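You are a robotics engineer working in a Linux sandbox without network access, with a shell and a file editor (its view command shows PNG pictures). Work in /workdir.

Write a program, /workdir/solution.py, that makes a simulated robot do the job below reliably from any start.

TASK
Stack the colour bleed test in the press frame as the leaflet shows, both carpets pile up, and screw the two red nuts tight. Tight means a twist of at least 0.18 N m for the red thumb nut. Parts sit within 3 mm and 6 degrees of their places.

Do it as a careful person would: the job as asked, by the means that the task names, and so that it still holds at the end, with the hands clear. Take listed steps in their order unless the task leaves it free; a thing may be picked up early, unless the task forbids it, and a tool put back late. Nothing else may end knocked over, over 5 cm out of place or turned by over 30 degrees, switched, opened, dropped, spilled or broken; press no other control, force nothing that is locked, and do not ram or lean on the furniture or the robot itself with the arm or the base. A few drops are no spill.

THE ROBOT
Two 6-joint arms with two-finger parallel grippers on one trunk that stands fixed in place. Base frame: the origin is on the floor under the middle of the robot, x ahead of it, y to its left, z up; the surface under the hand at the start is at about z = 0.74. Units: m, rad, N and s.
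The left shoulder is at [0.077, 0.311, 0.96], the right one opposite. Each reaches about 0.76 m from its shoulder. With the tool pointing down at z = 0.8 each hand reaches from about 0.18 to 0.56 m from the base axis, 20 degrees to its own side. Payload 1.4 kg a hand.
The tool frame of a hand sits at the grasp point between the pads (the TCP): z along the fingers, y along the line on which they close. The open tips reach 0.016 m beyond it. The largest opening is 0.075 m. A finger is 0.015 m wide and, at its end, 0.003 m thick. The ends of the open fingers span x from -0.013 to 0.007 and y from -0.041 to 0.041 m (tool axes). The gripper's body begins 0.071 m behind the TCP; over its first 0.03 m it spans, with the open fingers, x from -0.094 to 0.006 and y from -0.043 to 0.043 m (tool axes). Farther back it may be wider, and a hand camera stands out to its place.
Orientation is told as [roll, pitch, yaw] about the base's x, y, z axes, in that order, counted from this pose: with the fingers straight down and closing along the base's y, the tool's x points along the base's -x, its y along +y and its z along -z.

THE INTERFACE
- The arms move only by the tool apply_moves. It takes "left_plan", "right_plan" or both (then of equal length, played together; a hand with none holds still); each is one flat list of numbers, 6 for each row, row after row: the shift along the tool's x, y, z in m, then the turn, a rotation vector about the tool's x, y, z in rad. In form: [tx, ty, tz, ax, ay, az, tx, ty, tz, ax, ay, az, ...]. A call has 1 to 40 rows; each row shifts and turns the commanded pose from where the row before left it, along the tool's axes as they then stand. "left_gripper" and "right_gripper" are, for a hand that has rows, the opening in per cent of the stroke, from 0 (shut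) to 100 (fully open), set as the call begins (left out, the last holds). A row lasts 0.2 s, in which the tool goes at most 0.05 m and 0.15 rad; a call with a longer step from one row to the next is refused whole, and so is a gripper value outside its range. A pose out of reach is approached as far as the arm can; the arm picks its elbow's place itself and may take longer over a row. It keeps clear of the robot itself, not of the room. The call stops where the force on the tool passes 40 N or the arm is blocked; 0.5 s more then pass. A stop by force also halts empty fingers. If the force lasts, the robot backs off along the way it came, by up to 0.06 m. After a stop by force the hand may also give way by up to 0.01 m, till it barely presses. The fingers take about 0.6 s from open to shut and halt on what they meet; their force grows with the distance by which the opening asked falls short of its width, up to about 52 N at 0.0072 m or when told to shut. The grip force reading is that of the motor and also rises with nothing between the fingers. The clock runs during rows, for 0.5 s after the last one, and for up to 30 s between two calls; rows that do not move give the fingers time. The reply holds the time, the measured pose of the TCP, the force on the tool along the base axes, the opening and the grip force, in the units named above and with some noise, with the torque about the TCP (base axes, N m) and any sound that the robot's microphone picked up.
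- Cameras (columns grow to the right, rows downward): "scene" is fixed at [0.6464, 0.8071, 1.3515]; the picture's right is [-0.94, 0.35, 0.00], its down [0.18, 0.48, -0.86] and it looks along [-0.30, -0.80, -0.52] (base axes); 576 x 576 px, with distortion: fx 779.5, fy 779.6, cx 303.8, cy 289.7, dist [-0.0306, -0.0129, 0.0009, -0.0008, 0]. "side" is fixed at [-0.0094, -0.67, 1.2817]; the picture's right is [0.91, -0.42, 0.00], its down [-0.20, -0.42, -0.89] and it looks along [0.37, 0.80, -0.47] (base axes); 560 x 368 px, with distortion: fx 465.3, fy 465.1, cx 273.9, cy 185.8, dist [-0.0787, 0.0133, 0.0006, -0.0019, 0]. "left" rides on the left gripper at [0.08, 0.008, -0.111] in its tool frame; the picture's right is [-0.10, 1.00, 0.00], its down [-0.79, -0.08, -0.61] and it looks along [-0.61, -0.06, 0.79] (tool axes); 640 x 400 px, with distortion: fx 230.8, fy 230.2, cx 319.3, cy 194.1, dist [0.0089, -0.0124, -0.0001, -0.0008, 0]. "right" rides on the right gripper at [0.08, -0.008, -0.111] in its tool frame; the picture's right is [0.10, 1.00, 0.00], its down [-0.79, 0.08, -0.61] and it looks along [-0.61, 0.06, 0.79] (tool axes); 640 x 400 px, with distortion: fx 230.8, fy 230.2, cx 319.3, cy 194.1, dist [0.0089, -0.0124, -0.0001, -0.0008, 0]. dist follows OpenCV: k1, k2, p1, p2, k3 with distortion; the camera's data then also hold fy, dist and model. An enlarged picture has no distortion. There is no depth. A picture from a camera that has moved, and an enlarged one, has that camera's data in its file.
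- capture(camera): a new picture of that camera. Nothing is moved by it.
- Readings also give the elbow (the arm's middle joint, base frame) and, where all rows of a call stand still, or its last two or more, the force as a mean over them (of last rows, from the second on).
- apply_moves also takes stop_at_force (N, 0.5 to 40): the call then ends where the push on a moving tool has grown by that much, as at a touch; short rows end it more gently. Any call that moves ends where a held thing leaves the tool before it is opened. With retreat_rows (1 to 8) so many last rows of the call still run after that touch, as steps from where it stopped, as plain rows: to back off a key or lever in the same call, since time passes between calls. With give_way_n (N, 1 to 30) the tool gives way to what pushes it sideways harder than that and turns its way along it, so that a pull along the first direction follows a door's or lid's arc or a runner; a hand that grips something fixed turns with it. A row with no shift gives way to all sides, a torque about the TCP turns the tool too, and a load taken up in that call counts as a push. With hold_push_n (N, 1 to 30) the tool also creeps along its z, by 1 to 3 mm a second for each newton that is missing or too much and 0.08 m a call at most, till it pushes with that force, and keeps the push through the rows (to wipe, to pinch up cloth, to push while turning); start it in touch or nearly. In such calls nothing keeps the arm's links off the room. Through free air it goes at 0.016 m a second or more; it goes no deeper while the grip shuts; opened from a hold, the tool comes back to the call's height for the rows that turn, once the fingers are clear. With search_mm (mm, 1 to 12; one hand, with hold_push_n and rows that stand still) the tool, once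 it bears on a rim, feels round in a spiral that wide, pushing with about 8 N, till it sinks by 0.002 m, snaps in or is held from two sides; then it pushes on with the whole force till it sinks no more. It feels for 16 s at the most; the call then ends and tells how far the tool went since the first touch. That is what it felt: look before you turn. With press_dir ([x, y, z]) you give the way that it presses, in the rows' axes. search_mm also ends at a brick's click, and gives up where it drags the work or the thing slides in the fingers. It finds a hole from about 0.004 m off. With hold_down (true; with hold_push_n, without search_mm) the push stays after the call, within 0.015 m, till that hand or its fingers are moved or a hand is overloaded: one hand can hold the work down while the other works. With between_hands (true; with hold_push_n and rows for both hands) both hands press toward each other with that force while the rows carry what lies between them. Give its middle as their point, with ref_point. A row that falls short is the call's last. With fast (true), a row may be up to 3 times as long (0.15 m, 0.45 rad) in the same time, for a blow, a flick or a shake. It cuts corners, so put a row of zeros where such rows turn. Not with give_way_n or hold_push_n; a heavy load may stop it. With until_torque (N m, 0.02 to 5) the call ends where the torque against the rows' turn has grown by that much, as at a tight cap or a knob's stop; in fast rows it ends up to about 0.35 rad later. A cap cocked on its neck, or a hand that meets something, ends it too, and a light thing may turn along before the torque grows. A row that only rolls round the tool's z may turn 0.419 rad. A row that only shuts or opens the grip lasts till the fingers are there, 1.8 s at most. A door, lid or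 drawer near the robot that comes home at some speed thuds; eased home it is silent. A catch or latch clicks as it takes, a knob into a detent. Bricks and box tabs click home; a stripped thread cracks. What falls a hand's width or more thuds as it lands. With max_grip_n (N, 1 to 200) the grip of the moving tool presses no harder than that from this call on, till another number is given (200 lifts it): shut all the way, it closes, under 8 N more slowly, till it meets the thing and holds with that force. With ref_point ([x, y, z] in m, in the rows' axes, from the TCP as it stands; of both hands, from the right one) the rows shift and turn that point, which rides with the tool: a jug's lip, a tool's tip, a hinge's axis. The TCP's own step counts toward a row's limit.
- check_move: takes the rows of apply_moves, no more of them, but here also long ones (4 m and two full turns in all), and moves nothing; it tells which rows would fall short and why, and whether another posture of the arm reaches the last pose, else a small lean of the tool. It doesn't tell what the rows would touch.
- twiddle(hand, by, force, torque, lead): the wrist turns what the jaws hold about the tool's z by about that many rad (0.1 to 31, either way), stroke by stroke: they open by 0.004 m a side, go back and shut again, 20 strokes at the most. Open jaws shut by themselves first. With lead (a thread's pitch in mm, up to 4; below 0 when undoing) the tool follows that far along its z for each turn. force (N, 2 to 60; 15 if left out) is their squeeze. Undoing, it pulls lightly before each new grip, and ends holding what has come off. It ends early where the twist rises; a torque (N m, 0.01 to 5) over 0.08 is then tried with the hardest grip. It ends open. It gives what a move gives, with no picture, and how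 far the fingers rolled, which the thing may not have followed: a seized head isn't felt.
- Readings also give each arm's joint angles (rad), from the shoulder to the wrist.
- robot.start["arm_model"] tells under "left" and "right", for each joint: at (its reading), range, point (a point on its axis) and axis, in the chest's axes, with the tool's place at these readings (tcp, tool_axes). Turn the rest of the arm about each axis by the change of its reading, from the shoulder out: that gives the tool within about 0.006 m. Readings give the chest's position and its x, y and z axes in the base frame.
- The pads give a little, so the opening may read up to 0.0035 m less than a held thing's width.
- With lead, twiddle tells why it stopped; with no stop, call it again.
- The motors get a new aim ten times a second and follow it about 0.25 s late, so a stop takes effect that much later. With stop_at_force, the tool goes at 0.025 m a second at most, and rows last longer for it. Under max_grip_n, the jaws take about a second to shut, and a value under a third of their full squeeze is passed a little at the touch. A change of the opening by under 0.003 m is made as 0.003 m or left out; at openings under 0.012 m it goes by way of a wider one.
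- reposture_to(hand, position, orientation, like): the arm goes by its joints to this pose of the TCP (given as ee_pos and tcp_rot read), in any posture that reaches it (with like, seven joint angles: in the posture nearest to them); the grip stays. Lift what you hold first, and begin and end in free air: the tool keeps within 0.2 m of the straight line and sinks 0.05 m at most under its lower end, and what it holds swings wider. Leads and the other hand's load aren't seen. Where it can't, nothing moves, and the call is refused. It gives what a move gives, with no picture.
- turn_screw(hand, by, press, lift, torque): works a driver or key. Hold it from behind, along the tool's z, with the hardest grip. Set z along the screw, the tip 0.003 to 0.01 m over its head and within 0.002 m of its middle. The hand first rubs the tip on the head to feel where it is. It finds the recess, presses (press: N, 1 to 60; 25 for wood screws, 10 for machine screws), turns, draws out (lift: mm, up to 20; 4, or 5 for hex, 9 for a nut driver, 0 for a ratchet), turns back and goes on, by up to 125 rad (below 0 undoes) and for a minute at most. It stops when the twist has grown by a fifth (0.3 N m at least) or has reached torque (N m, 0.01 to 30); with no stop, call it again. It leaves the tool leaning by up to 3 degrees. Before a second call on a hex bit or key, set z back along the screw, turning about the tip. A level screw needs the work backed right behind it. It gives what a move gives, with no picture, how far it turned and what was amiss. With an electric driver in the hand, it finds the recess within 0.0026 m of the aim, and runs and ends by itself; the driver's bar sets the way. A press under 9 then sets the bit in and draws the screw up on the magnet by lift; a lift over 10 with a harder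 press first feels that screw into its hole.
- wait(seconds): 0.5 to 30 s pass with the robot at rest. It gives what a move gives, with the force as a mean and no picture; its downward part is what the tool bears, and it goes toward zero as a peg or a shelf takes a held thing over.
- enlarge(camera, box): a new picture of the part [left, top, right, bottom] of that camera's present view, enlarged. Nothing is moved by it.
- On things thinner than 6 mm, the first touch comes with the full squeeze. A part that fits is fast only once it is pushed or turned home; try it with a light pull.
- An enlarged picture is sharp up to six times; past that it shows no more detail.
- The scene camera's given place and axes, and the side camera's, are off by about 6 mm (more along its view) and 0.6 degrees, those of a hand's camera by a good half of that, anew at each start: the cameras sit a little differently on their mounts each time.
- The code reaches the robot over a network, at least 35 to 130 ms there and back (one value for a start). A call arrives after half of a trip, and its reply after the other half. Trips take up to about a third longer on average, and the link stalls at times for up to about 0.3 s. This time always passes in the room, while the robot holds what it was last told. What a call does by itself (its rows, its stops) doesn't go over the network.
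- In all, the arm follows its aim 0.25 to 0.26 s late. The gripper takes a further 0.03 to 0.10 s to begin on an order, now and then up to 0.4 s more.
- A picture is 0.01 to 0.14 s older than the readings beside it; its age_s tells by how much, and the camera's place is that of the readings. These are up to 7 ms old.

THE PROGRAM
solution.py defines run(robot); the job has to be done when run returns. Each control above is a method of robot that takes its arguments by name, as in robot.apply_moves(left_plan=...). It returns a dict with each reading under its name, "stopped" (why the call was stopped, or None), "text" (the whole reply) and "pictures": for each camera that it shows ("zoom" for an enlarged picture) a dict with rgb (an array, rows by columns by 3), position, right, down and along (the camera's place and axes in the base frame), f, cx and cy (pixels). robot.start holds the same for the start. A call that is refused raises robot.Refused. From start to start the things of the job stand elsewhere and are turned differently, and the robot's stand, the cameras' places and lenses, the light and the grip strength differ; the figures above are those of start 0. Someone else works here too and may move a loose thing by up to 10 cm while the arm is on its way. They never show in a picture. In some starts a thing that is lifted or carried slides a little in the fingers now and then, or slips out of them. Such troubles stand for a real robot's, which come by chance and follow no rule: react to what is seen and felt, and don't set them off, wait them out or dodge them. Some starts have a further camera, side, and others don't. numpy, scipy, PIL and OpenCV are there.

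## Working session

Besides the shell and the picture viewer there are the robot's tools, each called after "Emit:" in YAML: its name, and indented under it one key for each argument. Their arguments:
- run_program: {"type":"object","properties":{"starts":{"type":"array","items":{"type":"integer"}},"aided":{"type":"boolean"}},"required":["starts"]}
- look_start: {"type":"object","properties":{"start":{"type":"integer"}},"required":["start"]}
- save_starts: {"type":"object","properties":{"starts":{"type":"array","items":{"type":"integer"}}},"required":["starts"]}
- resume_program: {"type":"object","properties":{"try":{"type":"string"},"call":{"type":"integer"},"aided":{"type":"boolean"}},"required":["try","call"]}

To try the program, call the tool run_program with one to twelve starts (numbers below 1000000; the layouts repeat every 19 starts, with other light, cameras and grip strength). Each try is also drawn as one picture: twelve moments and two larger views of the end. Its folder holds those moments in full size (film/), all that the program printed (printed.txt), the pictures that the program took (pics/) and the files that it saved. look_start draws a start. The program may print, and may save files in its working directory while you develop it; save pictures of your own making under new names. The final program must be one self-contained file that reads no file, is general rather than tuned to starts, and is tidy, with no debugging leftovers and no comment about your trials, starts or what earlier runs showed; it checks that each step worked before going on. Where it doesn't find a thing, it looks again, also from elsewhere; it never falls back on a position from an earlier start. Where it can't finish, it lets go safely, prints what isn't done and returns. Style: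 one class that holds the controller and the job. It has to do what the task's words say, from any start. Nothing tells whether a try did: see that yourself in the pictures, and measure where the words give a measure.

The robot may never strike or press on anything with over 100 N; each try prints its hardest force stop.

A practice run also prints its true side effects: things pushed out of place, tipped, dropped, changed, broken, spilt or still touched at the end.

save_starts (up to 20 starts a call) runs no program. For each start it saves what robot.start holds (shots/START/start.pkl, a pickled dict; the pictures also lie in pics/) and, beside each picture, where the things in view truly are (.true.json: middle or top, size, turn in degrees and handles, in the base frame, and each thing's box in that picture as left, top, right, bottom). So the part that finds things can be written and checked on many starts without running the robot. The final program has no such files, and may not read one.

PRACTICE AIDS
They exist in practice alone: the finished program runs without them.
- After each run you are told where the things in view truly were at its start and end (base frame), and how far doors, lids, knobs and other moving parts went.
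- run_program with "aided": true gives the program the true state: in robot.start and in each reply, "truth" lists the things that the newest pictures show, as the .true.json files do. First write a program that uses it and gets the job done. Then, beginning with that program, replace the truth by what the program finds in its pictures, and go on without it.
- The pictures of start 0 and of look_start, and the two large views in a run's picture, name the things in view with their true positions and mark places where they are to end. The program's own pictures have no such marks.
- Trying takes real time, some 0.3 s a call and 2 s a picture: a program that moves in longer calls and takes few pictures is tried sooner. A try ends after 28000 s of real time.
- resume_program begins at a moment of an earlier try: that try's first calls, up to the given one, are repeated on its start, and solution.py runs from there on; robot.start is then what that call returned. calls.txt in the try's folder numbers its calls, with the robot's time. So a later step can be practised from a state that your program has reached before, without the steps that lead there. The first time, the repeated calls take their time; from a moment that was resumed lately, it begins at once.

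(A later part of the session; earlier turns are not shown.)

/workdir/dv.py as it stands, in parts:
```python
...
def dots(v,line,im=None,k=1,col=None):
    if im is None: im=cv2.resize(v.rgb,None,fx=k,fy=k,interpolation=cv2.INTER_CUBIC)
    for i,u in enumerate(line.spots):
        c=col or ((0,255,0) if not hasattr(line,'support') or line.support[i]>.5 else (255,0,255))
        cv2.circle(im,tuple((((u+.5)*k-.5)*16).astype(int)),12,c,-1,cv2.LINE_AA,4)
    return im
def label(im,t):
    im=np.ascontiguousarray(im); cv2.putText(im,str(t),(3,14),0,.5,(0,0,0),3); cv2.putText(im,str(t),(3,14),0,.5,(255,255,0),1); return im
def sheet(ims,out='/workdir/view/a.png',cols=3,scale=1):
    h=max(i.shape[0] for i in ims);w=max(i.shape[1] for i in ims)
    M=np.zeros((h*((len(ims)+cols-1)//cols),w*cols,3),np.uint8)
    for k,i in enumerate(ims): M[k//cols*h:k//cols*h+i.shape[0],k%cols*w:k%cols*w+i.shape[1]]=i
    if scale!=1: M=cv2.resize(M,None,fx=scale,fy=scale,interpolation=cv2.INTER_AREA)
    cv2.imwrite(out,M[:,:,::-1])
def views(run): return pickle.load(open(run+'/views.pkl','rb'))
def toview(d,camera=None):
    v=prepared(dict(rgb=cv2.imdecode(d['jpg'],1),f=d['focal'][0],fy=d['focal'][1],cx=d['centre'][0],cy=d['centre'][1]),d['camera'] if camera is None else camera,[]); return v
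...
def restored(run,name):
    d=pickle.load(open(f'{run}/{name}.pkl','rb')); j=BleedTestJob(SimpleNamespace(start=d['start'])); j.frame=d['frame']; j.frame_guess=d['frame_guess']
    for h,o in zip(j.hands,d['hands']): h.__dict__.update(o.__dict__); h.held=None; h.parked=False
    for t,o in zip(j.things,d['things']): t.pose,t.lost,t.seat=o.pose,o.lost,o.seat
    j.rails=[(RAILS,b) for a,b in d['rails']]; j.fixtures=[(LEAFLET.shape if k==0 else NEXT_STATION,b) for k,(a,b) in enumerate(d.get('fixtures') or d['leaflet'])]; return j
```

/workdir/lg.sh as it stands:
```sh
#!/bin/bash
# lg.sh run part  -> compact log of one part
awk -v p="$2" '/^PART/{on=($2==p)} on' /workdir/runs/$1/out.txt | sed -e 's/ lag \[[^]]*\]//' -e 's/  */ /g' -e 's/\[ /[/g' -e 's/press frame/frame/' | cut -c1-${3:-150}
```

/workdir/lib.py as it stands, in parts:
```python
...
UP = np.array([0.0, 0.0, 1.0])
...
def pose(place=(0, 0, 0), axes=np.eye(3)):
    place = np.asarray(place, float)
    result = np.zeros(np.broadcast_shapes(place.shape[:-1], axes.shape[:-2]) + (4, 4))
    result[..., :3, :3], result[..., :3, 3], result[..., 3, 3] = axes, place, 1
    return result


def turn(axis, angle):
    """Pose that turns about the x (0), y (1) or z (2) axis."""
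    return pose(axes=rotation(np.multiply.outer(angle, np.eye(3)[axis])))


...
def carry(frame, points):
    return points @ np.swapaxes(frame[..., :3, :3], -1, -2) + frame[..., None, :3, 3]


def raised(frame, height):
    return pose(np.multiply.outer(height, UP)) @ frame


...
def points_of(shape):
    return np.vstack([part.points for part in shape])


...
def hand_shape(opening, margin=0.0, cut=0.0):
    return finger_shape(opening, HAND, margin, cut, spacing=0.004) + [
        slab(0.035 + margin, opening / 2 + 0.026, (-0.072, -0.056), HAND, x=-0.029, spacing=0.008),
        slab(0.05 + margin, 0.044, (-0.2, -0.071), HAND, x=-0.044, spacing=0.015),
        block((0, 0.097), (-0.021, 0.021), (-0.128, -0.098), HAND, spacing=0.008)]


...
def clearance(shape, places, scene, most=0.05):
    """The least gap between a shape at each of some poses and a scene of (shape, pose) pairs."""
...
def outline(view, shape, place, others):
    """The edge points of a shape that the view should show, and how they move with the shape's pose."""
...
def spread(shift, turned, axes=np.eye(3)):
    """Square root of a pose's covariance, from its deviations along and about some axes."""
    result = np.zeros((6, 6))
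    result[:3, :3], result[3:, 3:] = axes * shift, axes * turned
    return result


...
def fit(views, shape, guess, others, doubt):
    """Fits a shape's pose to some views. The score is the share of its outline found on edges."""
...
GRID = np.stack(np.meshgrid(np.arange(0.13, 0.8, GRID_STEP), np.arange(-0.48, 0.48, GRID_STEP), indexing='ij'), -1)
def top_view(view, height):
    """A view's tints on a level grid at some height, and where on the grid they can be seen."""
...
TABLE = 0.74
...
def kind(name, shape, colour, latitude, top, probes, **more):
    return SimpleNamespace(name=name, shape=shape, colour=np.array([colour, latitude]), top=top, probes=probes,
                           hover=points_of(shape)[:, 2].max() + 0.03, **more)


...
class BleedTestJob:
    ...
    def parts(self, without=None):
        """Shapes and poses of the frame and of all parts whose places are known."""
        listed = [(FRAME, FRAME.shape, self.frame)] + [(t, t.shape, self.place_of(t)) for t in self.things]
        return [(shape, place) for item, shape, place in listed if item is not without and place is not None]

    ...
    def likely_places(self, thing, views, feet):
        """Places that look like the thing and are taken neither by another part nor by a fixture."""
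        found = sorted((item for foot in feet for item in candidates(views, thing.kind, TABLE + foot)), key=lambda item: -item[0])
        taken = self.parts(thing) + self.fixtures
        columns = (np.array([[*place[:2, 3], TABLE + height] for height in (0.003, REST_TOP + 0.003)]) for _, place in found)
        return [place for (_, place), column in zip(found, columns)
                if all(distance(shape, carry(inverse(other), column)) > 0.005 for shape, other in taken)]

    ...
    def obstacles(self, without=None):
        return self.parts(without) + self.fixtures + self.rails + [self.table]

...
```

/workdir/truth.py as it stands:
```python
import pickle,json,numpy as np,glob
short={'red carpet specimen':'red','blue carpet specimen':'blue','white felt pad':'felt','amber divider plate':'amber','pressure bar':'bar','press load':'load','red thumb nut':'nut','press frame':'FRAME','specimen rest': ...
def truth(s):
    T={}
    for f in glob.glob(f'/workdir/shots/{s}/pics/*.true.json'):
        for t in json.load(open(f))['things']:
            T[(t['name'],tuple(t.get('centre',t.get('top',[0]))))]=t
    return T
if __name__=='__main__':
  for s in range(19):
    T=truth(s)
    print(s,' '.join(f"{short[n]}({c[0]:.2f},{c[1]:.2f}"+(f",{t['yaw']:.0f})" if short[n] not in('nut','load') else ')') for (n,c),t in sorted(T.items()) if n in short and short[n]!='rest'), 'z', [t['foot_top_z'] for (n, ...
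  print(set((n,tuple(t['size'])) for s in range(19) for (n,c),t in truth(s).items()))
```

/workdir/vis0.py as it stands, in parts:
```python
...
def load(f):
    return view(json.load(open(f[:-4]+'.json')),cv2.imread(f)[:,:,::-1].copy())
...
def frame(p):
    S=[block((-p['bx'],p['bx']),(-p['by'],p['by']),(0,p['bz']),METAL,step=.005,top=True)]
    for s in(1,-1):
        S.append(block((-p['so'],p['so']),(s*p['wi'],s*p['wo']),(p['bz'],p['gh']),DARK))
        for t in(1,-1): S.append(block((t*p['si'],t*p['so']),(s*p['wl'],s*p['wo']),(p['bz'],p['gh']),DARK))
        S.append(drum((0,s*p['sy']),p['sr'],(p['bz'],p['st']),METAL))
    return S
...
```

Emit:
run_program:
  starts: [2071,2075,2076,2080,2082,2088,2089,2084]
  aided: true

```text
start 2071: the program ran to its end; ended at 1246 s after 805 calls; force stops 0; side effects: none; picture: runs/035_start2071/film.png
truly, at the start (base frame, m): red carpet specimen middle [0.31, 0.208, 0.757], turned -81.0 degrees; white felt pad middle [0.385, 0.217, 0.755], turned -80.0 degrees; amber divider plate middle [0.418, -0.179, 0.755], turned -95.0 degrees; blue carpet specimen middle [0.343, -0.175, 0.757], turned -91.0 degrees; white felt pad middle [0.459, 0.227, 0.755], turned -85.0 degrees; pressure bar middle [0.217, 0.152, 0.754], turned -86.0 degrees; press load middle [0.219, -0.186, 0.771], turned -147.0 degrees; red thumb nut middle [0.473, 0.011, 0.75], turned 32.0 degrees; red thumb nut middle [0.258, -0.101, 0.75], turned 90.0 degrees; specimen rest middle [0.38, -0.177, 0.746], turned -93.0 degrees; press frame middle [0.385, 0.025, 0.783], turned -90.0 degrees; specimen rest middle [0.385, 0.217, 0.746], turned -83.0 degrees; leaflet middle [0.649, -0.053, 0.873], turned -87.0 degrees; blue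 tube plug middle [0.306, 0.453, 0.747], turned 1.0 degrees; blue tube plug middle [0.226, 0.453, 0.747], turned 1.0 degrees
truly, at the end (base frame, m): red carpet specimen middle [0.386, 0.025, 0.76], turned -90.0 degrees; white felt pad middle [0.385, 0.024, 0.789], turned -90.0 degrees; amber divider plate middle [0.384, 0.026, 0.774], turned -90.0 degrees; blue carpet specimen middle [0.385, 0.026, 0.782], turned -90.0 degrees; white felt pad middle [0.384, 0.026, 0.768], turned -90.0 degrees; pressure bar middle [0.384, 0.026, 0.806], turned -90.0 degrees; press load middle [0.3, -0.221, 0.765], turned -132.0 degrees; red thumb nut middle [0.473, 0.011, 0.75], turned 32.0 degrees; red thumb nut middle [0.258, -0.101, 0.75], turned 90.0 degrees; blue tube plug middle [0.226, 0.453, 0.747], turned 1.0 degrees; blue tube plug middle [0.306, 0.453, 0.747], turned 1.0 degrees; specimen rest middle [0.385, 0.217, 0.746], turned -83.0 degrees; green tube plug middle [0.266, 0.633, 0.747], turned 1.0 degrees; specimen rest middle [0.4, -0.175, 0.746], turned -88.0 degrees; red carpet strip middle [0.075, -0.712, 0.788], turned -180.0 degrees; orange seal ring middle [0.22, -0.765, 0.748], turned -180.0 degrees
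Mishap: the red carpet slipped out of the fingers.
Mishap: the white felt slipped out of the fingers.
Mishap: the amber plate slipped out of the fingers.
Mishap: the blue carpet slipped out of the fingers.
Mishap: the white felt slipped out of the fingers.
Mishap: the pressure bar slipped out of the fingers.
Mishap: the press load slipped out of the fingers.
Mishap: the press load is not where it was.
Mishap: the press load is not where it was.
Mishap: the press load is not where it was.
Mishap: the press load is not where it was.
Mishap: the press load is not where it was.
Mishap: the press load is not where it was.
Mishap: the press load is not where it was.
Not done: the press load is not in its place. Left to do: press load, thumb nut, thumb nut, tightening the nuts.

start 2075: the program ran to its end; ended at 1194 s after 718 calls; force stops 0; side effects: none; picture: runs/035_start2075/film.png
truly, at the start (base frame, m): red carpet specimen middle [0.304, 0.267, 0.757], turned -110.0 degrees; white felt pad middle [0.373, 0.24, 0.755], turned -109.0 degrees; amber divider plate middle [0.443, -0.21, 0.755], turned -79.0 degrees; blue carpet specimen middle [0.369, -0.227, 0.757], turned -75.0 degrees; white felt pad middle [0.443, 0.212, 0.755], turned -114.0 degrees; pressure bar middle [0.212, 0.079, 0.754], turned -82.0 degrees; press load middle [0.271, -0.159, 0.771], turned -114.0 degrees; red thumb nut middle [0.3, -0.051, 0.75], turned 67.0 degrees; red thumb nut middle [0.467, -0.017, 0.75], turned -129.0 degrees; press frame middle [0.385, 0.025, 0.783], turned -90.0 degrees; specimen rest middle [0.373, 0.24, 0.746], turned -112.0 degrees; specimen rest middle [0.406, -0.219, 0.746], turned -77.0 degrees; leaflet middle [0.626, 0.006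, 0.873], turned -93.0 degrees; blue tube plug middle [0.306, 0.453, 0.747], turned 1.0 degrees; blue tube plug middle [0.226, 0.453, 0.747], turned 1.0 degrees
truly, at the end (base frame, m): red carpet specimen middle [0.384, 0.025, 0.76], turned -90.0 degrees; white felt pad middle [0.385, 0.024, 0.768], turned -90.0 degrees; amber divider plate middle [0.385, 0.025, 0.774], turned -91.0 degrees; blue carpet specimen middle [0.384, 0.026, 0.782], turned -90.0 degrees; white felt pad middle [0.384, 0.025, 0.789], turned -90.0 degrees; pressure bar middle [0.384, 0.026, 0.806], turned -90.0 degrees; press load middle [0.225, -0.084, 0.765], turned -150.0 degrees; red thumb nut middle [0.3, -0.051, 0.75], turned 67.0 degrees; red thumb nut middle [0.467, -0.017, 0.75], turned -129.0 degrees; blue tube plug middle [0.226, 0.453, 0.747], turned 1.0 degrees; blue tube plug middle [0.306, 0.453, 0.747], turned 1.0 degrees; specimen rest middle [0.373, 0.24, 0.746], turned -112.0 degrees; green tube plug middle [0.266, 0.633, 0.747], turned 1.0 degrees; specimen rest middle [0.406, -0.219, 0.746], turned -77.0 degrees; yellow tube plug middle [0.346, 0.633, 0.747], turned 1.0 degrees; red carpet strip middle [0.075, -0.712, 0.788], turned -180.0 degrees
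Mishap: the red carpet slipped out of the fingers.
Mishap: the white felt slipped out of the fingers.
Mishap: the amber plate slipped out of the fingers.
Mishap: the blue carpet slipped out of the fingers.
Mishap: the white felt slipped out of the fingers.
Mishap: the pressure bar slipped out of the fingers.
Mishap: the press load slipped out of the fingers.
Mishap: the press load is not where it was.
Mishap: the press load is not where it was.
Mishap: the press load is not where it was.
Mishap: the press load is not where it was.
Mishap: the press load is not where it was.
Mishap: the press load is not where it was.
Mishap: the press load is not where it was.
Not done: the press load is not in its place. Left to do: press load, thumb nut, thumb nut, tightening the nuts.

start 2076: the program ran to its end; ended at 1342 s after 833 calls; force stops 0; side effects: none; picture: runs/035_start2076/film.png
truly, at the start (base frame, m): red carpet specimen middle [0.236, 0.162, 0.757], turned -96.0 degrees; white felt pad middle [0.31, 0.152, 0.755], turned -95.0 degrees; amber divider plate middle [0.481, -0.234, 0.755], turned -85.0 degrees; blue carpet specimen middle [0.406, -0.243, 0.757], turned -81.0 degrees; white felt pad middle [0.384, 0.141, 0.755], turned -100.0 degrees; pressure bar middle [0.236, -0.072, 0.754], turned -127.0 degrees; press load middle [0.3, -0.294, 0.771], turned 138.0 degrees; red thumb nut middle [0.482, 0.014, 0.75], turned -19.0 degrees; red thumb nut middle [0.319, -0.216, 0.75], turned 109.0 degrees; specimen rest middle [0.31, 0.152, 0.746], turned -98.0 degrees; press frame middle [0.385, -0.025, 0.783], turned -90.0 degrees; specimen rest middle [0.443, -0.239, 0.746], turned -83.0 degrees; leaflet middle [0.635, -0.043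, 0.873], turned -89.0 degrees; blue tube plug middle [0.306, 0.403, 0.747], turned 1.0 degrees; blue tube plug middle [0.226, 0.403, 0.747], turned 1.0 degrees
truly, at the end (base frame, m): red carpet specimen middle [0.385, -0.025, 0.76], turned -90.0 degrees; white felt pad middle [0.385, -0.025, 0.768], turned -90.0 degrees; amber divider plate middle [0.384, -0.025, 0.774], turned -90.0 degrees; blue carpet specimen middle [0.385, -0.025, 0.782], turned -90.0 degrees; white felt pad middle [0.386, -0.026, 0.789], turned -90.0 degrees; pressure bar middle [0.384, -0.025, 0.806], turned -90.0 degrees; press load middle [0.222, -0.295, 0.765], turned 80.0 degrees; red thumb nut middle [0.482, 0.014, 0.75], turned -19.0 degrees; red thumb nut middle [0.319, -0.216, 0.75], turned 109.0 degrees; blue tube plug middle [0.306, 0.403, 0.747], turned 1.0 degrees; blue tube plug middle [0.226, 0.403, 0.747], turned 1.0 degrees; green tube plug middle [0.266, 0.583, 0.747], turned 1.0 degrees; yellow tube plug middle [0.346, 0.583, 0.747], turned 1.0 degrees; green tube plug middle [0.186, 0.583, 0.747], turned 1.0 degrees; specimen rest middle [0.31, 0.152, 0.746], turned -98.0 degrees; specimen rest middle [0.443, -0.239, 0.746], turned -83.0 degrees
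Mishap: the red carpet slipped out of the fingers.
Mishap: the white felt slipped out of the fingers.
Mishap: the amber plate slipped out of the fingers.
Mishap: the blue carpet slipped out of the fingers.
Mishap: the white felt slipped out of the fingers.
Mishap: the pressure bar slipped out of the fingers.
Mishap: the press load slipped out of the fingers.
Mishap: the press load is not where it was.
Mishap: the press load is nowhere to be seen.
Mishap: the press load is nowhere to be seen.
Mishap: the press load is nowhere to be seen.
Mishap: the press load is nowhere to be seen.
Mishap: the press load is nowhere to be seen.
Mishap: the press load is nowhere to be seen.
Not done: the press load is not in its place. Left to do: press load, thumb nut, thumb nut, tightening the nuts.

start 2080: the program ran to its end; ended at 1190 s after 793 calls; force stops 0; side effects: none; picture: runs/035_start2080/film.png
truly, at the start (base frame, m): red carpet specimen middle [0.281, 0.269, 0.757], turned -61.0 degrees; white felt pad middle [0.348, 0.303, 0.755], turned -60.0 degrees; amber divider plate middle [0.436, -0.115, 0.755], turned -83.0 degrees; blue carpet specimen middle [0.362, -0.127, 0.757], turned -79.0 degrees; white felt pad middle [0.415, 0.337, 0.755], turned -65.0 degrees; pressure bar middle [0.251, 0.061, 0.754], turned 100.0 degrees; press load middle [0.279, -0.106, 0.771], turned 62.0 degrees; red thumb nut middle [0.281, -0.184, 0.75], turned -21.0 degrees; red thumb nut middle [0.495, -0.028, 0.75], turned -92.0 degrees; specimen rest middle [0.348, 0.303, 0.746], turned -63.0 degrees; press frame middle [0.385, 0.075, 0.783], turned -90.0 degrees; blue tube plug middle [0.306, 0.503, 0.747], turned 1.0 degrees; blue tube plug middle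 [0.226, 0.503, 0.747], turned 1.0 degrees; orange seal ring middle [0.22, -0.715, 0.748], turned -180.0 degrees; specimen rest middle [0.399, -0.121, 0.746], turned -81.0 degrees; grey carpet tile middle [0.506, -0.739, 0.765], turned 173.0 degrees
truly, at the end (base frame, m): red carpet specimen middle [0.384, 0.075, 0.76], turned -90.0 degrees; white felt pad middle [0.385, 0.075, 0.789], turned -90.0 degrees; amber divider plate middle [0.384, 0.076, 0.774], turned -90.0 degrees; blue carpet specimen middle [0.386, 0.074, 0.782], turned -90.0 degrees; white felt pad middle [0.384, 0.075, 0.768], turned -90.0 degrees; pressure bar middle [0.384, 0.076, 0.806], turned 90.0 degrees; press load middle [0.384, 0.076, 0.833], turned 67.0 degrees; red thumb nut middle [0.385, 0.003, 0.82], turned -21.0 degrees; red thumb nut middle [0.385, 0.147, 0.82], turned -103.0 degrees; blue tube plug middle [0.226, 0.503, 0.747], turned 1.0 degrees; blue tube plug middle [0.306, 0.503, 0.747], turned 1.0 degrees; specimen rest middle [0.348, 0.303, 0.746], turned -63.0 degrees; red carpet strip middle [0.075, -0.662, 0.788], turned -180.0 degrees; green tube plug middle [0.266, 0.683, 0.747], turned 1.0 degrees; green tube plug middle [0.186, 0.683, 0.747], turned 1.0 degrees; yellow tube plug middle [0.346, 0.683, 0.747], turned 1.0 degrees
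Mishap: the red carpet slipped out of the fingers.
Mishap: the white felt slipped out of the fingers.
Mishap: the amber plate slipped out of the fingers.
Mishap: the blue carpet slipped out of the fingers.
Mishap: the white felt slipped out of the fingers.
Mishap: the pressure bar slipped out of the fingers.
Mishap: the pressure bar slipped out of the fingers.
Mishap: the press load slipped out of the fingers.
Mishap: the thumb nut slipped out of the fingers.
Mishap: the thumb nut slipped out of the fingers.
The test is stacked and both thumb nuts are tight.

start 2082: the program ran to its end; ended at 1009 s after 677 calls; force stops 0; side effects: none; picture: runs/035_start2082/film.png
truly, at the start (base frame, m): red carpet specimen middle [0.338, 0.222, 0.757], turned -55.0 degrees; white felt pad middle [0.401, 0.263, 0.755], turned -54.0 degrees; amber divider plate middle [0.506, -0.215, 0.755], turned -110.0 degrees; blue carpet specimen middle [0.435, -0.192, 0.757], turned -106.0 degrees; white felt pad middle [0.464, 0.303, 0.755], turned -59.0 degrees; pressure bar middle [0.247, 0.066, 0.754], turned -95.0 degrees; press load middle [0.547, -0.04, 0.771], turned 110.0 degrees; red thumb nut middle [0.275, -0.215, 0.75], turned -91.0 degrees; red thumb nut middle [0.326, -0.064, 0.75], turned 97.0 degrees; specimen rest middle [0.401, 0.263, 0.746], turned -57.0 degrees; press frame middle [0.435, 0.025, 0.783], turned -90.0 degrees; specimen rest middle [0.47, -0.204, 0.746], turned -108.0 degrees; blue tube plug middle [0.276, 0.453, 0.747], turned 1.0 degrees; blue tube plug middle [0.356, 0.453, 0.747], turned 1.0 degrees
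truly, at the end (base frame, m): red carpet specimen middle [0.434, 0.024, 0.76], turned -90.0 degrees; white felt pad middle [0.436, 0.024, 0.768], turned -90.0 degrees; amber divider plate middle [0.435, 0.025, 0.774], turned -90.0 degrees; blue carpet specimen middle [0.434, 0.026, 0.782], turned -90.0 degrees; white felt pad middle [0.436, 0.024, 0.789], turned -90.0 degrees; pressure bar middle [0.434, 0.024, 0.806], turned -90.0 degrees; press load middle [0.49, -0.064, 0.776], turned 103.0 degrees; red thumb nut middle [0.275, -0.215, 0.75], turned -91.0 degrees; red thumb nut middle [0.326, -0.064, 0.75], turned 97.0 degrees; blue tube plug middle [0.276, 0.453, 0.747], turned 1.0 degrees; blue tube plug middle [0.356, 0.453, 0.747], turned 1.0 degrees; specimen rest middle [0.401, 0.263, 0.746], turned -57.0 degrees; green tube plug middle [0.236, 0.633, 0.747], turned 1.0 degrees; green tube plug middle [0.316, 0.633, 0.747], turned 1.0 degrees; yellow tube plug middle [0.396, 0.633, 0.747], turned 1.0 degrees; specimen rest middle [0.47, -0.204, 0.746], turned -108.0 degrees
Mishap: the red carpet slipped out of the fingers.
Mishap: the white felt slipped out of the fingers.
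Mishap: the amber plate slipped out of the fingers.
Mishap: the blue carpet slipped out of the fingers.
Mishap: the white felt slipped out of the fingers.
Mishap: the pressure bar slipped out of the fingers.
Mishap: the press load slipped out of the fingers.
Mishap: the press load is not where it was.
Mishap: the press load is not where it was.
Mishap: the press load is not where it was.
Mishap: the press load is not where it was.
Mishap: the press load is not where it was.
Mishap: the press load is not where it was.
Mishap: the press load is not where it was.
Not done: the press load is not in its place. Left to do: press load, thumb nut, thumb nut, tightening the nuts.

start 2088: the program ran to its end; ended at 1197 s after 797 calls; force stops 0; side effects: none; picture: runs/035_start2088/film.png
truly, at the start (base frame, m): red carpet specimen middle [0.331, 0.213, 0.757], turned -61.0 degrees; white felt pad middle [0.398, 0.247, 0.755], turned -60.0 degrees; amber divider plate middle [0.463, -0.148, 0.755], turned -85.0 degrees; blue carpet specimen middle [0.388, -0.157, 0.757], turned -81.0 degrees; white felt pad middle [0.464, 0.282, 0.755], turned -65.0 degrees; pressure bar middle [0.273, 0.051, 0.754], turned -84.0 degrees; press load middle [0.493, 0.032, 0.771], turned 34.0 degrees; red thumb nut middle [0.313, -0.122, 0.75], turned -166.0 degrees; red thumb nut middle [0.435, -0.261, 0.75], turned -49.0 degrees; specimen rest middle [0.425, -0.153, 0.746], turned -83.0 degrees; press frame middle [0.385, 0.025, 0.783], turned -90.0 degrees; specimen rest middle [0.398, 0.247, 0.746], turned -63.0 degrees; leaflet middle [0.68, -0.02, 0.873], turned -99.0 degrees; blue tube plug middle [0.306, 0.453, 0.747], turned 1.0 degrees; blue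 tube plug middle [0.226, 0.453, 0.747], turned 1.0 degrees
truly, at the end (base frame, m): red carpet specimen middle [0.384, 0.024, 0.76], turned -90.0 degrees; white felt pad middle [0.385, 0.025, 0.768], turned -90.0 degrees; amber divider plate middle [0.385, 0.025, 0.774], turned -90.0 degrees; blue carpet specimen middle [0.386, 0.026, 0.782], turned -90.0 degrees; white felt pad middle [0.385, 0.025, 0.789], turned -90.0 degrees; pressure bar middle [0.385, 0.024, 0.806], turned -90.0 degrees; press load middle [0.385, 0.024, 0.833], turned 58.0 degrees; red thumb nut middle [0.385, 0.097, 0.82], turned -172.0 degrees; red thumb nut middle [0.385, -0.047, 0.82], turned -52.0 degrees; blue tube plug middle [0.226, 0.453, 0.747], turned 1.0 degrees; blue tube plug middle [0.306, 0.453, 0.747], turned 1.0 degrees; specimen rest middle [0.398, 0.247, 0.746], turned -63.0 degrees; yellow tube plug middle [0.346, 0.633, 0.747], turned 1.0 degrees; specimen rest middle [0.425, -0.153, 0.746], turned -83.0 degrees; red carpet strip middle [0.075, -0.712, 0.788], turned -180.0 degrees; orange seal ring middle [0.22, -0.765, 0.748], turned -180.0 degrees
Mishap: the red carpet slipped out of the fingers.
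Mishap: the white felt slipped out of the fingers.
Mishap: the amber plate slipped out of the fingers.
Mishap: the blue carpet slipped out of the fingers.
Mishap: the white felt slipped out of the fingers.
Mishap: the pressure bar slipped out of the fingers.
Mishap: the press load slipped out of the fingers.
Mishap: the thumb nut slipped out of the fingers.
Mishap: the thumb nut slipped out of the fingers.
The test is stacked and both thumb nuts are tight.

start 2089: the program ran to its end; ended at 1132 s after 742 calls; force stops 0; side effects: none; picture: runs/035_start2089/film.png
truly, at the start (base frame, m): red carpet specimen middle [0.33, 0.239, 0.757], turned -68.0 degrees; white felt pad middle [0.4, 0.264, 0.755], turned -67.0 degrees; amber divider plate middle [0.457, -0.163, 0.755], turned -73.0 degrees; blue carpet specimen middle [0.385, -0.187, 0.757], turned -69.0 degrees; white felt pad middle [0.471, 0.29, 0.755], turned -72.0 degrees; pressure bar middle [0.239, 0.038, 0.754], turned -104.0 degrees; press load middle [0.269, -0.096, 0.771], turned -177.0 degrees; red thumb nut middle [0.465, -0.06, 0.75], turned 18.0 degrees; red thumb nut middle [0.284, -0.161, 0.75], turned -154.0 degrees; specimen rest middle [0.421, -0.175, 0.746], turned -71.0 degrees; press frame middle [0.385, 0.025, 0.783], turned -90.0 degrees; specimen rest middle [0.4, 0.264, 0.746], turned -70.0 degrees; leaflet middle [0.642, 0.117, 0.873], turned -92.0 degrees; blue tube plug middle [0.306, 0.453, 0.747], turned 1.0 degrees; blue tube plug middle [0.226, 0.453, 0.747], turned 1.0 degrees
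truly, at the end (base frame, m): red carpet specimen middle [0.386, 0.025, 0.76], turned -90.0 degrees; white felt pad middle [0.385, 0.024, 0.789], turned -90.0 degrees; amber divider plate middle [0.385, 0.026, 0.774], turned -90.0 degrees; blue carpet specimen middle [0.384, 0.024, 0.782], turned -90.0 degrees; white felt pad middle [0.384, 0.025, 0.768], turned -90.0 degrees; pressure bar middle [0.384, 0.025, 0.806], turned -90.0 degrees; press load middle [0.384, 0.024, 0.833], turned -178.0 degrees; red thumb nut middle [0.385, 0.097, 0.82], turned 24.0 degrees; red thumb nut middle [0.385, -0.047, 0.82], turned -158.0 degrees; blue tube plug middle [0.226, 0.453, 0.747], turned 1.0 degrees; blue tube plug middle [0.306, 0.453, 0.747], turned 1.0 degrees; specimen rest middle [0.4, 0.264, 0.746], turned -70.0 degrees; green tube plug middle [0.266, 0.633, 0.747], turned 1.0 degrees; green tube plug middle [0.186, 0.633, 0.747], turned 1.0 degrees; yellow tube plug middle [0.346, 0.633, 0.747], turned 1.0 degrees; specimen rest middle [0.421, -0.175, 0.746], turned -71.0 degrees
Mishap: the red carpet slipped out of the fingers.
Mishap: the white felt slipped out of the fingers.
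Mishap: the amber plate slipped out of the fingers.
Mishap: the blue carpet slipped out of the fingers.
Mishap: the white felt slipped out of the fingers.
Mishap: the pressure bar slipped out of the fingers.
Mishap: the press load slipped out of the fingers.
Mishap: the thumb nut slipped out of the fingers.
Mishap: the thumb nut slipped out of the fingers.
The test is stacked and both thumb nuts are tight.

start 2084: the program ran to its end; ended at 1141 s after 771 calls; force stops 0; side effects: none; picture: runs/035_start2084/film.png
truly, at the start (base frame, m): red carpet specimen middle [0.387, 0.182, 0.757], turned -66.0 degrees; white felt pad middle [0.457, 0.21, 0.755], turned -65.0 degrees; amber divider plate middle [0.551, -0.251, 0.755], turned -83.0 degrees; blue carpet specimen middle [0.477, -0.263, 0.757], turned -79.0 degrees; white felt pad middle [0.526, 0.239, 0.755], turned -70.0 degrees; pressure bar middle [0.288, 0.107, 0.754], turned -88.0 degrees; press load middle [0.298, -0.178, 0.771], turned 88.0 degrees; red thumb nut middle [0.617, -0.097, 0.75], turned -142.0 degrees; red thumb nut middle [0.408, -0.202, 0.75], turned -36.0 degrees; blue tube plug middle [0.326, 0.403, 0.747], turned 1.0 degrees; blue tube plug middle [0.406, 0.403, 0.747], turned 1.0 degrees; green tube plug middle [0.286, 0.583, 0.747], turned 1.0 degrees; green tube plug middle [0.366, 0.583, 0.747], turned 1.0 degrees; yellow tube plug middle [0.446, 0.583, 0.747], turned 1.0 degrees; press frame middle [0.485, -0.025, 0.783], turned -90.0 degrees; specimen rest middle [0.457, 0.21, 0.746], turned -68.0 degrees
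truly, at the end (base frame, m): red carpet specimen middle [0.484, -0.026, 0.76], turned -90.0 degrees; white felt pad middle [0.484, -0.026, 0.768], turned -90.0 degrees; amber divider plate middle [0.485, -0.025, 0.774], turned -90.0 degrees; blue carpet specimen middle [0.484, -0.024, 0.782], turned -90.0 degrees; white felt pad middle [0.486, -0.026, 0.789], turned -90.0 degrees; pressure bar middle [0.484, -0.024, 0.806], turned -90.0 degrees; press load middle [0.484, -0.023, 0.833], turned 85.0 degrees; red thumb nut middle [0.485, 0.047, 0.82], turned -169.0 degrees; red thumb nut middle [0.485, -0.097, 0.82], turned -32.0 degrees; blue tube plug middle [0.326, 0.403, 0.747], turned 1.0 degrees; blue tube plug middle [0.406, 0.403, 0.747], turned 1.0 degrees; green tube plug middle [0.286, 0.583, 0.747], turned 1.0 degrees; green tube plug middle [0.366, 0.583, 0.747], turned 1.0 degrees; specimen rest middle [0.451, 0.208, 0.746], turned -68.0 degrees; yellow tube plug middle [0.446, 0.583, 0.747], turned 1.0 degrees; specimen rest middle [0.513, -0.257, 0.746], turned -81.0 degrees
Mishap: the red carpet slipped out of the fingers.
Mishap: the white felt slipped out of the fingers.
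Mishap: the amber plate slipped out of the fingers.
Mishap: the blue carpet slipped out of the fingers.
Mishap: the white felt slipped out of the fingers.
Mishap: the pressure bar slipped out of the fingers.
Mishap: the press load slipped out of the fingers.
Mishap: the thumb nut slipped out of the fingers.
Mishap: the thumb nut slipped out of the fingers.
The test is stacked and both thumb nuts are tight.
```

```bash
cd /workdir && for r in runs/035_start*; do echo "${r##*/}: $(grep -h "DROP" $r/out.txt | grep "load\|nut" | sed 's/  */ /g; s/DROP//; s/press //; s/thumb //' | tr '\n' ';')"; done; for r in runs/035_start*; do echo "${r##*/}: $(grep -h "FOUND" $r/out.txt | sed 's/  */ /g' | sed -E 's/.*FOUND [a-z]+ ([a-z]+) true \[ ?[^ ]+ [^ ]+ ([^ ]+) ?\] [^ ]+ ([0-9]+) .* tilt (.*)/\1 z\2 t\3~\4/' | head -10| tr '\n' ';')"; done
python - <<'E'
import pickle
for r,a in (('033_start2023',374),('033_start2038',396),('034_start2064',424)):
    L=pickle.load(open(f'/workdir/runs/{r}/log.pkl','rb')); print(r)
    for i in range(a-1,a+5):
        n,k,x=L[i]; h='left' if 'left_plan' in k else 'right' if 'right_plan' in k else h
        print('  ',i+1,n[0],x['t'],x[h+'_ee_pos'],x[h+'_gripper_width'],[(t['centre'],t['yaw'],t['tilt']) for t in x.get('truth',[]) if 'load' in t['name']],(x['stopped'] or '')[:50])
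E
```

```text
035_start2071:   562 load 2/37 [ 0.015 -0.001 0.039];
035_start2075:   569 load 3/37 [-0. 0.003 0.046];
035_start2076:   561 load 6/39 [-0.007 0. 0.085];
035_start2080:   577 load 0/35 [-0.001 0.005 0.025];  663 nut 8/35 [-0.003 -0. 0.095];  737 nut 6/28 [0.019 0.023 0.064];
035_start2082:   548 load 8/23 [-0.015 -0.007 0.09 ];
035_start2084:   561 load 2/31 [-0.012 -0.006 0.044];  637 nut 6/39 [0.007 0.003 0.087];  709 nut 5/21 [-0.005 0.001 0.074];
035_start2088:   569 load 1/21 [-0.007 0.006 0.029];  645 nut 6/43 [ 0. -0.003 0.076];  724 nut 8/31 [-0.004 0.024 0.079];
035_start2089:   526 load 6/32 [-0.002 0.003 0.079];  600 nut 4/39 [0.001 0. 0.064];  678 nut 3/23 [-0.004 -0.002 0.058];
035_start2071: carpet z17. t0~0.0;felt z15. t0~0.1;plate z15. t0~0.0;carpet z17. t0~0.1;felt z15. t0~0.1;bar z14. t0~0.1;load z25. t90~0.1;load z25. t90~0.1;load z25. t90~0.1;load z25. t90~0.1;
035_start2075: carpet z17. t0~0.0;felt z15. t0~0.2;plate z15. t0~0.1;carpet z17. t0~0.1;felt z15. t0~0.1;bar z14. t0~0.1;load z25. t90~0.1;load z25. t90~0.1;load z25. t90~0.1;load z25. t90~0.1;
035_start2076: carpet z17. t0~0.0;felt z15. t0~6.5;plate z15. t0~0.1;carpet z17. t0~0.1;felt z15. t0~0.1;bar z14. t0~0.5;load z25. t90~0.8;
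035_start2080: carpet z17. t0~0.0;felt z15. t0~0.1;plate z15. t0~0.2;carpet z17. t0~0.0;felt z15. t0~0.1;bar z14. t0~0.2;bar z14. t0~0.2;load z31. t0~0.1;nut z10. t0~0.2;nut z10. t0~0.1;
035_start2082: carpet z17. t0~0.0;felt z15. t0~0.0;plate z15. t0~0.1;carpet z17. t0~0.1;felt z15. t0~0.0;bar z14. t0~0.1;load z36. t60~0.1;load z36. t60~0.1;load z36. t60~0.1;load z36. t60~0.1;
035_start2084: carpet z17. t0~0.0;felt z15. t0~0.1;plate z15. t0~0.2;carpet z17. t0~0.0;felt z15. t0~0.1;bar z14. t0~0.4;load z31. t0~0.2;nut z10. t0~0.3;nut z10. t0~0.1;
035_start2088: carpet z17. t0~0.0;felt z15. t0~0.1;plate z15. t0~0.1;carpet z17. t0~0.1;felt z15. t0~0.0;bar z14. t0~0.0;load z31. t0~0.2;nut z10. t0~0.2;nut z10. t0~0.7;
035_start2089: carpet z17. t0~0.0;felt z15. t0~0.2;plate z15. t0~0.1;carpet z17. t0~0.3;felt z15. t0~0.2;bar z14. t0~0.0;load z31. t0~0.1;nut z10. t0~0.1;nut z10. t0~0.1;
033_start2023
   374 a 538.1 [0.28, -0.1027, 0.7692] 0.0496 [([0.279, -0.106, 0.771], 62.0, 0)] 
   375 a 540.4 [0.2795, -0.1008, 0.7966] 0.0496 [([0.278, -0.103, 0.797], 62.0, 1)] 
   376 a 543.0 [0.2838, -0.1097, 0.8928] 0.0 [([0.26, -0.1, 0.771], 64.0, 0)] stopped in row 5 (left hand): the held thing left 
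   377 w 545.1 [0.2838, -0.1097, 0.8929] 0.0 [([0.26, -0.1, 0.771], 64.0, 0)] 
   378 w 546.2 [0.2838, -0.1097, 0.8929] 0.0 [([0.26, -0.1, 0.771], 64.0, 0)] 
   379 w 547.2 [0.2838, -0.1097, 0.8929] 0.0 [([0.26, -0.1, 0.771], 64.0, 0)] 
033_start2038
   396 a 565.6 [0.2962, -0.2935, 0.7658] 0.0493 [([0.3, -0.294, 0.771], 138.0, 0)] 
   397 a 567.4 [0.3042, -0.2953, 0.801] 0.0 [([0.286, -0.292, 0.771], 140.0, 0)] stopped in row 6 (right hand): the held thing left
   398 w 569.5 [0.3041, -0.2952, 0.8009] 0.0 [([0.286, -0.292, 0.771], 140.0, 0)] 
   399 w 570.5 [0.3041, -0.2952, 0.8009] 0.0 [([0.286, -0.292, 0.771], 140.0, 0)] 
   400 w 571.6 [0.3041, -0.2952, 0.8009] 0.0 [([0.286, -0.292, 0.771], 140.0, 0)] 
   401 a 572.3 [0.3041, -0.2952, 0.8009] 0.0 [([0.286, -0.292, 0.771], 140.0, 0)] 
034_start2064
   424 a 686.2 [0.2182, -0.1173, 0.7816] 0.07 [([0.227, -0.103, 0.771], -155.0, 0)] 
   425 a 687.0 [0.2164, -0.1176, 0.7769] 0.07 [([0.227, -0.103, 0.771], -155.0, 0)] 
   426 a 688.5 [0.2169, -0.1176, 0.7767] 0.0492 [([0.227, -0.102, 0.771], -155.0, 0)] 
   427 a 691.4 [0.2152, -0.1229, 0.8239] 0.022 [([0.23, -0.106, 0.771], -159.0, 0)] stopped in row 8 (left hand): the held thing left 
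   428 w 693.4 [0.2155, -0.1229, 0.824] 0.022 [([0.23, -0.106, 0.771], -159.0, 0)] 
   429 w 694.5 [0.2155, -0.1229, 0.824] 0.022 [([0.23, -0.106, 0.771], -159.0, 0)] 
```

```bash
cd /workdir && cat t50.py | head -40; for r in 2071 2075 2076 2082; do ls runs/035_start$r/s*.pkl | tr '\n' ' '; echo; done; ./lg.sh 035_start2082 6 140 | sed -n 10,32p; for r in runs/03[345]_start*; do awk '/fit \[/{ if(match($0,/ 0\.[0-9][0-9] \[/)){s=substr($0,RSTART+1,4); if(s>b)b=s} } /REGROUP/{b=0} /FOUND/{printf "%s:%s ",$4,b}' $r/out.txt; done
```

```text
from dv import *
for run,ns in (('runs/032_start2019',(303,306,340)),):
    j=restored(run,'survey')
    for d in views(run):
        if d['n'] not in ns: continue
        v=toview(d); v.blinds=j.trunk+[(hand_shape(o,.0015),t) for o,t,p in d['hands'] if not p]; k=d['tag']
        others=[(FRAME.shape,d['frame'])]+[(t.shape,p) for i,(t,p) in enumerate(zip(j.things,d['places'])) if p is not None and i!=k]
        for s in (.005,.01,.015,.02):
            f=fit([v],j.things[k].shape,d['places'][k],others,spread([s,s,.002],[.001,.001,.06])); print(d['n'],s,'%.2f'%f.score,offset(f.pose,d['places'][k])*1e3)
runs/035_start2071/s122.pkl runs/035_start2071/s199.pkl runs/035_start2071/s264.pkl runs/035_start2071/s340.pkl runs/035_start2071/s419.pkl runs/035_start2071/s485.pkl runs/035_start2071/s588.pkl runs/035_start2071/s623.pkl runs/035_start2071/s660.pkl runs/035_start2071/s698.pkl runs/035_start2071/s739.pkl runs/035_start2071/s766.pkl runs/035_start2071/s796.pkl runs/035_start2071/survey.pkl 
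runs/035_start2075/s131.pkl runs/035_start2075/s211.pkl runs/035_start2075/s290.pkl runs/035_start2075/s363.pkl runs/035_start2075/s442.pkl runs/035_start2075/s510.pkl runs/035_start2075/s584.pkl runs/035_start2075/s605.pkl runs/035_start2075/s626.pkl runs/035_start2075/s647.pkl runs/035_start2075/s668.pkl runs/035_start2075/s688.pkl runs/035_start2075/s709.pkl runs/035_start2075/survey.pkl 
runs/035_start2076/s125.pkl runs/035_start2076/s203.pkl runs/035_start2076/s280.pkl runs/035_start2076/s350.pkl runs/035_start2076/s430.pkl runs/035_start2076/s499.pkl runs/035_start2076/s594.pkl runs/035_start2076/s637.pkl runs/035_start2076/s675.pkl runs/035_start2076/s713.pkl runs/035_start2076/s751.pkl runs/035_start2076/s790.pkl runs/035_start2076/s830.pkl runs/035_start2076/survey.pkl 
runs/035_start2082/s125.pkl runs/035_start2082/s202.pkl runs/035_start2082/s278.pkl runs/035_start2082/s347.pkl runs/035_start2082/s421.pkl runs/035_start2082/s491.pkl runs/035_start2082/s563.pkl runs/035_start2082/s581.pkl runs/035_start2082/s599.pkl runs/035_start2082/s617.pkl runs/035_start2082/s631.pkl runs/035_start2082/s653.pkl runs/035_start2082/s668.pkl runs/035_start2082/survey.pkl 
 DROP 548 press load 8/23 [-0.015 -0.007 0.09 ]
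 REGROUP 551 Trouble('the press load slipped out of the fingers')
 fit [557, 560] press load 0.49 [39, 84] [5. 4.1 0.6 -0. 0. 0.7]
 fit [557, 560] press load 0.53 [72, 98] [-3.2 -1.9 -1.1 0. -0. -2. ]
 fit [557, 560] press load 0.57 [45, 82] [1.5 7.1 4.1 113.3 34.4 0.1]
 fit [557, 560] press load 0.60 [71, 98] [0.7 0.5 -6.4 46.9 -39.4 0.7]
 fit [557, 560] press load 0.18 [100, 102] [-6.2 3.1 -1.5 25.6 -35.8 -0.1]
 fit [557, 560] press load 0.30 [111, 67] [-1.3 12.1 2.6 -131.7 -45.7 -1.2]
 fit [560, 563] press load 0.64 [81, 61] [3.2 5.9 0.2 0. -0. -0. ]
 fit [560, 563] press load 0.51 [96, 84] [-6.9 -0.4 -1.1 -0. -0. 0.9]
 fit [560, 563] press load 0.65 [82, 61] [3.7 6.3 1. 19. -27. -0.1]
 fit [560, 563] press load 0.57 [97, 85] [-3. 0.4 -8.1 -6.7 14.2 1.4]
 fit [560, 563] press load 0.16 [103, 99] [-5.7 -10.7 -3.5 51.6 -40.2 -0.2]
 fit [560, 563] press load 0.26 [55, 109] [1.1 -4.3 -3.5 -72.5 -28.3 -0.1]
 TRUTH FOUND press load true [55. -89. 36.] 103.0 60 mine-true [-2.7 0.2 -6.2] yaw -89.0 tilt 0.1
 PICK right cost 1.2 yaw -30 tilt 15 shift [-0.0027 0.0016 0.0293]
 fit [566] press load 0.42 [74] [0.2 -3.3 1.1 -0. -0. -2.4]
 fit [566] press load 0.42 [74] [0.4 -3.4 0.9 -0. -0. -2.6]
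 REGROUP 566 Trouble('the press load is not where it was')
 squeeze 570 0.075 0.1
 fit [574, 578] press load 0.60 [85, 82] [-3.1 2.3 0.3 0. 0. 0.5]
 fit [574, 578] press load 0.45 [103, 99] [-11.3 -0.7 -1.2 0. 0. 1.6]
 fit [574, 578] press load 0.61 [83, 81] [-2.3 4.5 0.7 65.3 -19.2 -0.1]
plate:0.84 load:0.77 felt:0.85 nut:0.84 load:0.84 felt:0.83 load:0.89 load:0.83 carpet:0.70 felt:0.86 plate:0.82 carpet:0.81 felt:0.80 bar:0.74 load:0.67 load:0.66 load:0.74 load:0.69 load:0.68 load:0.71 load:0.71 carpet:0.62 felt:0.74 plate:0.80 carpet:0.82 felt:0.87 bar:0.71 load:0.62 load:0.69 load:0.68 load:0.70 load:0.72 load:0.69 load:0.69 carpet:0.76 felt:0.72 plate:0.79 carpet:0.86 felt:0.75 bar:0.76 load:0.64 carpet:0.81 felt:0.88 plate:0.79 carpet:0.85 felt:0.84 bar:0.79 bar:0.80 load:0.84 nut:0.85 nut:0.83 carpet:0.77 felt:0.86 plate:0.82 carpet:0.86 felt:0.88 bar:0.77 load:0.65 load:0.72 load:0.68 load:0.65 load:0.65 load:0.70 load:0.72 carpet:0.84 felt:0.88 plate:0.85 carpet:0.86 felt:0.79 bar:0.83 load:0.86 nut:0.87 nut:0.87 carpet:0.73 felt:0.85 plate:0.71 carpet:0.82 felt:0.87 bar:0.77 load:0.89 nut:0.80 nut:0.80 carpet:0.77 felt:0.87 plate:0.82 carpet:0.86 felt:0.82 bar:0.78 load:0.82 nut:0.86 nut:0.85 
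```

```bash
cd /workdir && cat > t56.py <<'E'
from dv import *
def fallen(j,thing,place):
    places=raised(place,-np.arange(0,max(place[2,3]-TABLE,0)+0.03,0.001))
    touching=clearance(thing.shape,places,j.obstacles(thing))<0.0005
    return places[touching.argmax()]
def tumbled(j,thing,place):
    middle=points_of(thing.shape).mean(0)*UP
    return [fallen(j,thing,raised(place,.06)@turn(2,way)@turn(1,tip)@turn(2,-way)@pose(-middle)) for tip in (1.57,1.0,.5) for way in np.arange(12)*np.pi/6]
for run,name in [a.split(':') for a in sys.argv[1:]]:
    run='runs/035_start'+run; j=restored(run,name); n=int(name[1:]); V=[d for d in views(run) if d['full'] and n-14<d['n']<=n][:2]
    vs=[]
    for d in V:
        v=toview(d); v.blinds=j.trunk+[(hand_shape(o,.0015),t) for o,t,p in d['hands'] if not p]
        tints,seen=top_view(v,TABLE); bare=seen&(abs(GRID[...,0]-0.39)<0.11)&(abs(GRID[...,1])<0.33); v.table=np.median(tints[bare if bare.sum()>500 else seen],0); vs.append(v)
    t=j.things[V[0]['tag']]; tr=[x for d in V for x in d['truth'] if 'load' in x['name']][0]; F=[x for d in V for x in d['truth'] if 'frame' in x['name']]
    flat=j.likely_places(t,vs,t.kind.feet); print(run,[d['n'] for d in V],tr['centre'],tr['yaw'],tr['tilt'],[p[:2,3] for p in flat],j.frame[:2,3],F[:1] and F[0]['centre'])
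    t0=time.time(); R=[]
    for p in flat[:2]:
        for g in tumbled(j,t,p):
            f=fit(vs,t.shape,g,j.parts(t),spread([.005,.005,.003],[.12]*3)); R.append((f.score,f.count,f.pose,g))
    R.sort(key=lambda r:-r[0]); print(time.time()-t0)
    for s,c,p,g in R[:6]: print('  %.2f'%s,c,carry(p,np.array([[0,0,.031]]))[0],'axis',p[:3,2].round(2),'guess',g[:3,2].round(2))
    ims=[label(dots(v,outline(v,t.shape,R[0][2],j.parts(t)),k=1),run[-4:]) for v in vs]
    sheet(ims,out=f'view/t{run[-4:]}.png',cols=2)
E
export OMP_NUM_THREADS=1; (python t56.py 2071:s588 2075:s584 > /tmp/a.txt & python t56.py 2076:s594 2082:s563 > /tmp/b.txt; wait); cat /tmp/a.txt /tmp/b.txt
```

```text
runs/035_start2071 [576, 579] [0.3, -0.221, 0.765] -132.0 90 [array([ 0.301, -0.21 ]), array([ 0.163, -0.312])] [0.3821 0.0392] [0.385, 0.025, 0.783]
11.793570280075073
  0.83 169 [ 0.306  -0.2108  0.767 ] axis [ 0.75 -0.66 -0.09] guess [ 0.5  -0.87  0.  ]
  0.82 171 [ 0.3058 -0.2106  0.7675] axis [ 0.76 -0.64 -0.1 ] guess [ 0.87 -0.5   0.  ]
  0.62 194 [ 0.2919 -0.1994  0.7722] axis [-0.72  0.54  0.43] guess [-0.42  0.73  0.54]
  0.57 197 [ 0.2984 -0.207   0.7826] axis [ 0.32 -0.46  0.83] guess [ 0.24 -0.42  0.88]
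  0.56 122 [ 0.1551 -0.3005  0.7596] axis [-0.99 -0.05 -0.13] guess [-0.87 -0.5   0.  ]
  0.56 111 [ 0.1555 -0.3092  0.7589] axis [-0.99 -0.03 -0.14] guess [-1.  0.  0.]
runs/035_start2075 [581, 584] [0.225, -0.084, 0.765] -150.0 90 [array([ 0.22 , -0.093])] [0.378 0.025] [0.385, 0.025, 0.783]
5.917756795883179
  0.87 151 [ 0.2162 -0.0865  0.7661] axis [-0.5   0.86 -0.02] guess [-0.5   0.87  0.  ]
  0.63 152 [ 0.2183 -0.0901  0.7732] axis [-0.27  0.49  0.83] guess [-0.24  0.42  0.88]
  0.63 142 [ 0.2211 -0.0949  0.7769] axis [-0.1   0.26  0.96] guess [0.   0.48 0.88]
  0.61 139 [ 0.2188 -0.0935  0.7764] axis [0.24 0.22 0.95] guess [0.24 0.42 0.88]
  0.61 176 [ 0.2179 -0.0893  0.7744] axis [-0.46  0.78  0.44] guess [-0.42  0.73  0.54]
  0.59 131 [ 0.219  -0.0925  0.7749] axis [ 0.28 -0.3   0.91] guess [ 0.42 -0.24  0.88]
runs/035_start2076 [581, 584] [0.222, -0.295, 0.765] 80.0 90 [array([ 0.256, -0.288]), array([0.235, 0.159])] [ 0.387 -0.005] [0.385, -0.025, 0.783]
11.363474369049072
  0.87 114 [ 0.2422 -0.2845  0.7659] axis [-0.99  0.11 -0.03] guess [-1.  0.  0.]
  0.72 109 [ 0.2465 -0.2859  0.7745] axis [-0.62 -0.03  0.78] guess [-0.42 -0.24  0.88]
  0.71 111 [ 0.2462 -0.2858  0.7743] axis [-0.64 -0.01  0.77] guess [-0.48  0.    0.88]
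  0.70 110 [ 0.2469 -0.2858  0.7757] axis [-0.62  0.    0.79] guess [-0.42  0.24  0.88]
  0.67 101 [ 0.2597 -0.287   0.7712] axis [ 0.86 -0.13  0.5 ] guess [0.84 0.   0.54]
  0.63 116 [ 0.2615 -0.2865  0.7656] axis [ 0.99 -0.11  0.11] guess [1. 0. 0.]
runs/035_start2082 [557, 560] [0.49, -0.064, 0.776] 103.0 60 [array([ 0.475, -0.075]), array([ 0.502, -0.066])] [0.4305 0.0205] [0.435, 0.025, 0.783]
19.482300281524658
  0.88 164 [ 0.4832 -0.0707  0.7769] axis [-0.83 -0.19  0.52] guess [-0.73 -0.42  0.54]
  0.87 163 [ 0.4844 -0.0698  0.7744] axis [-0.85 -0.18  0.5 ] guess [-0.73 -0.42  0.54]
  0.87 166 [ 0.4845 -0.0696  0.7743] axis [-0.85 -0.16  0.5 ] guess [-0.84  0.    0.54]
  0.86 165 [ 0.5011 -0.0667  0.7658] axis [ 0.88  0.16 -0.45] guess [1. 0. 0.]
  0.84 158 [ 0.4811 -0.0721  0.781 ] axis [-0.83 -0.2   0.51] guess [-0.84  0.    0.54]
  0.76 163 [ 0.5    -0.0667  0.7673] axis [ 0.88  0.24 -0.42] guess [0.87 0.5  0.  ]
```

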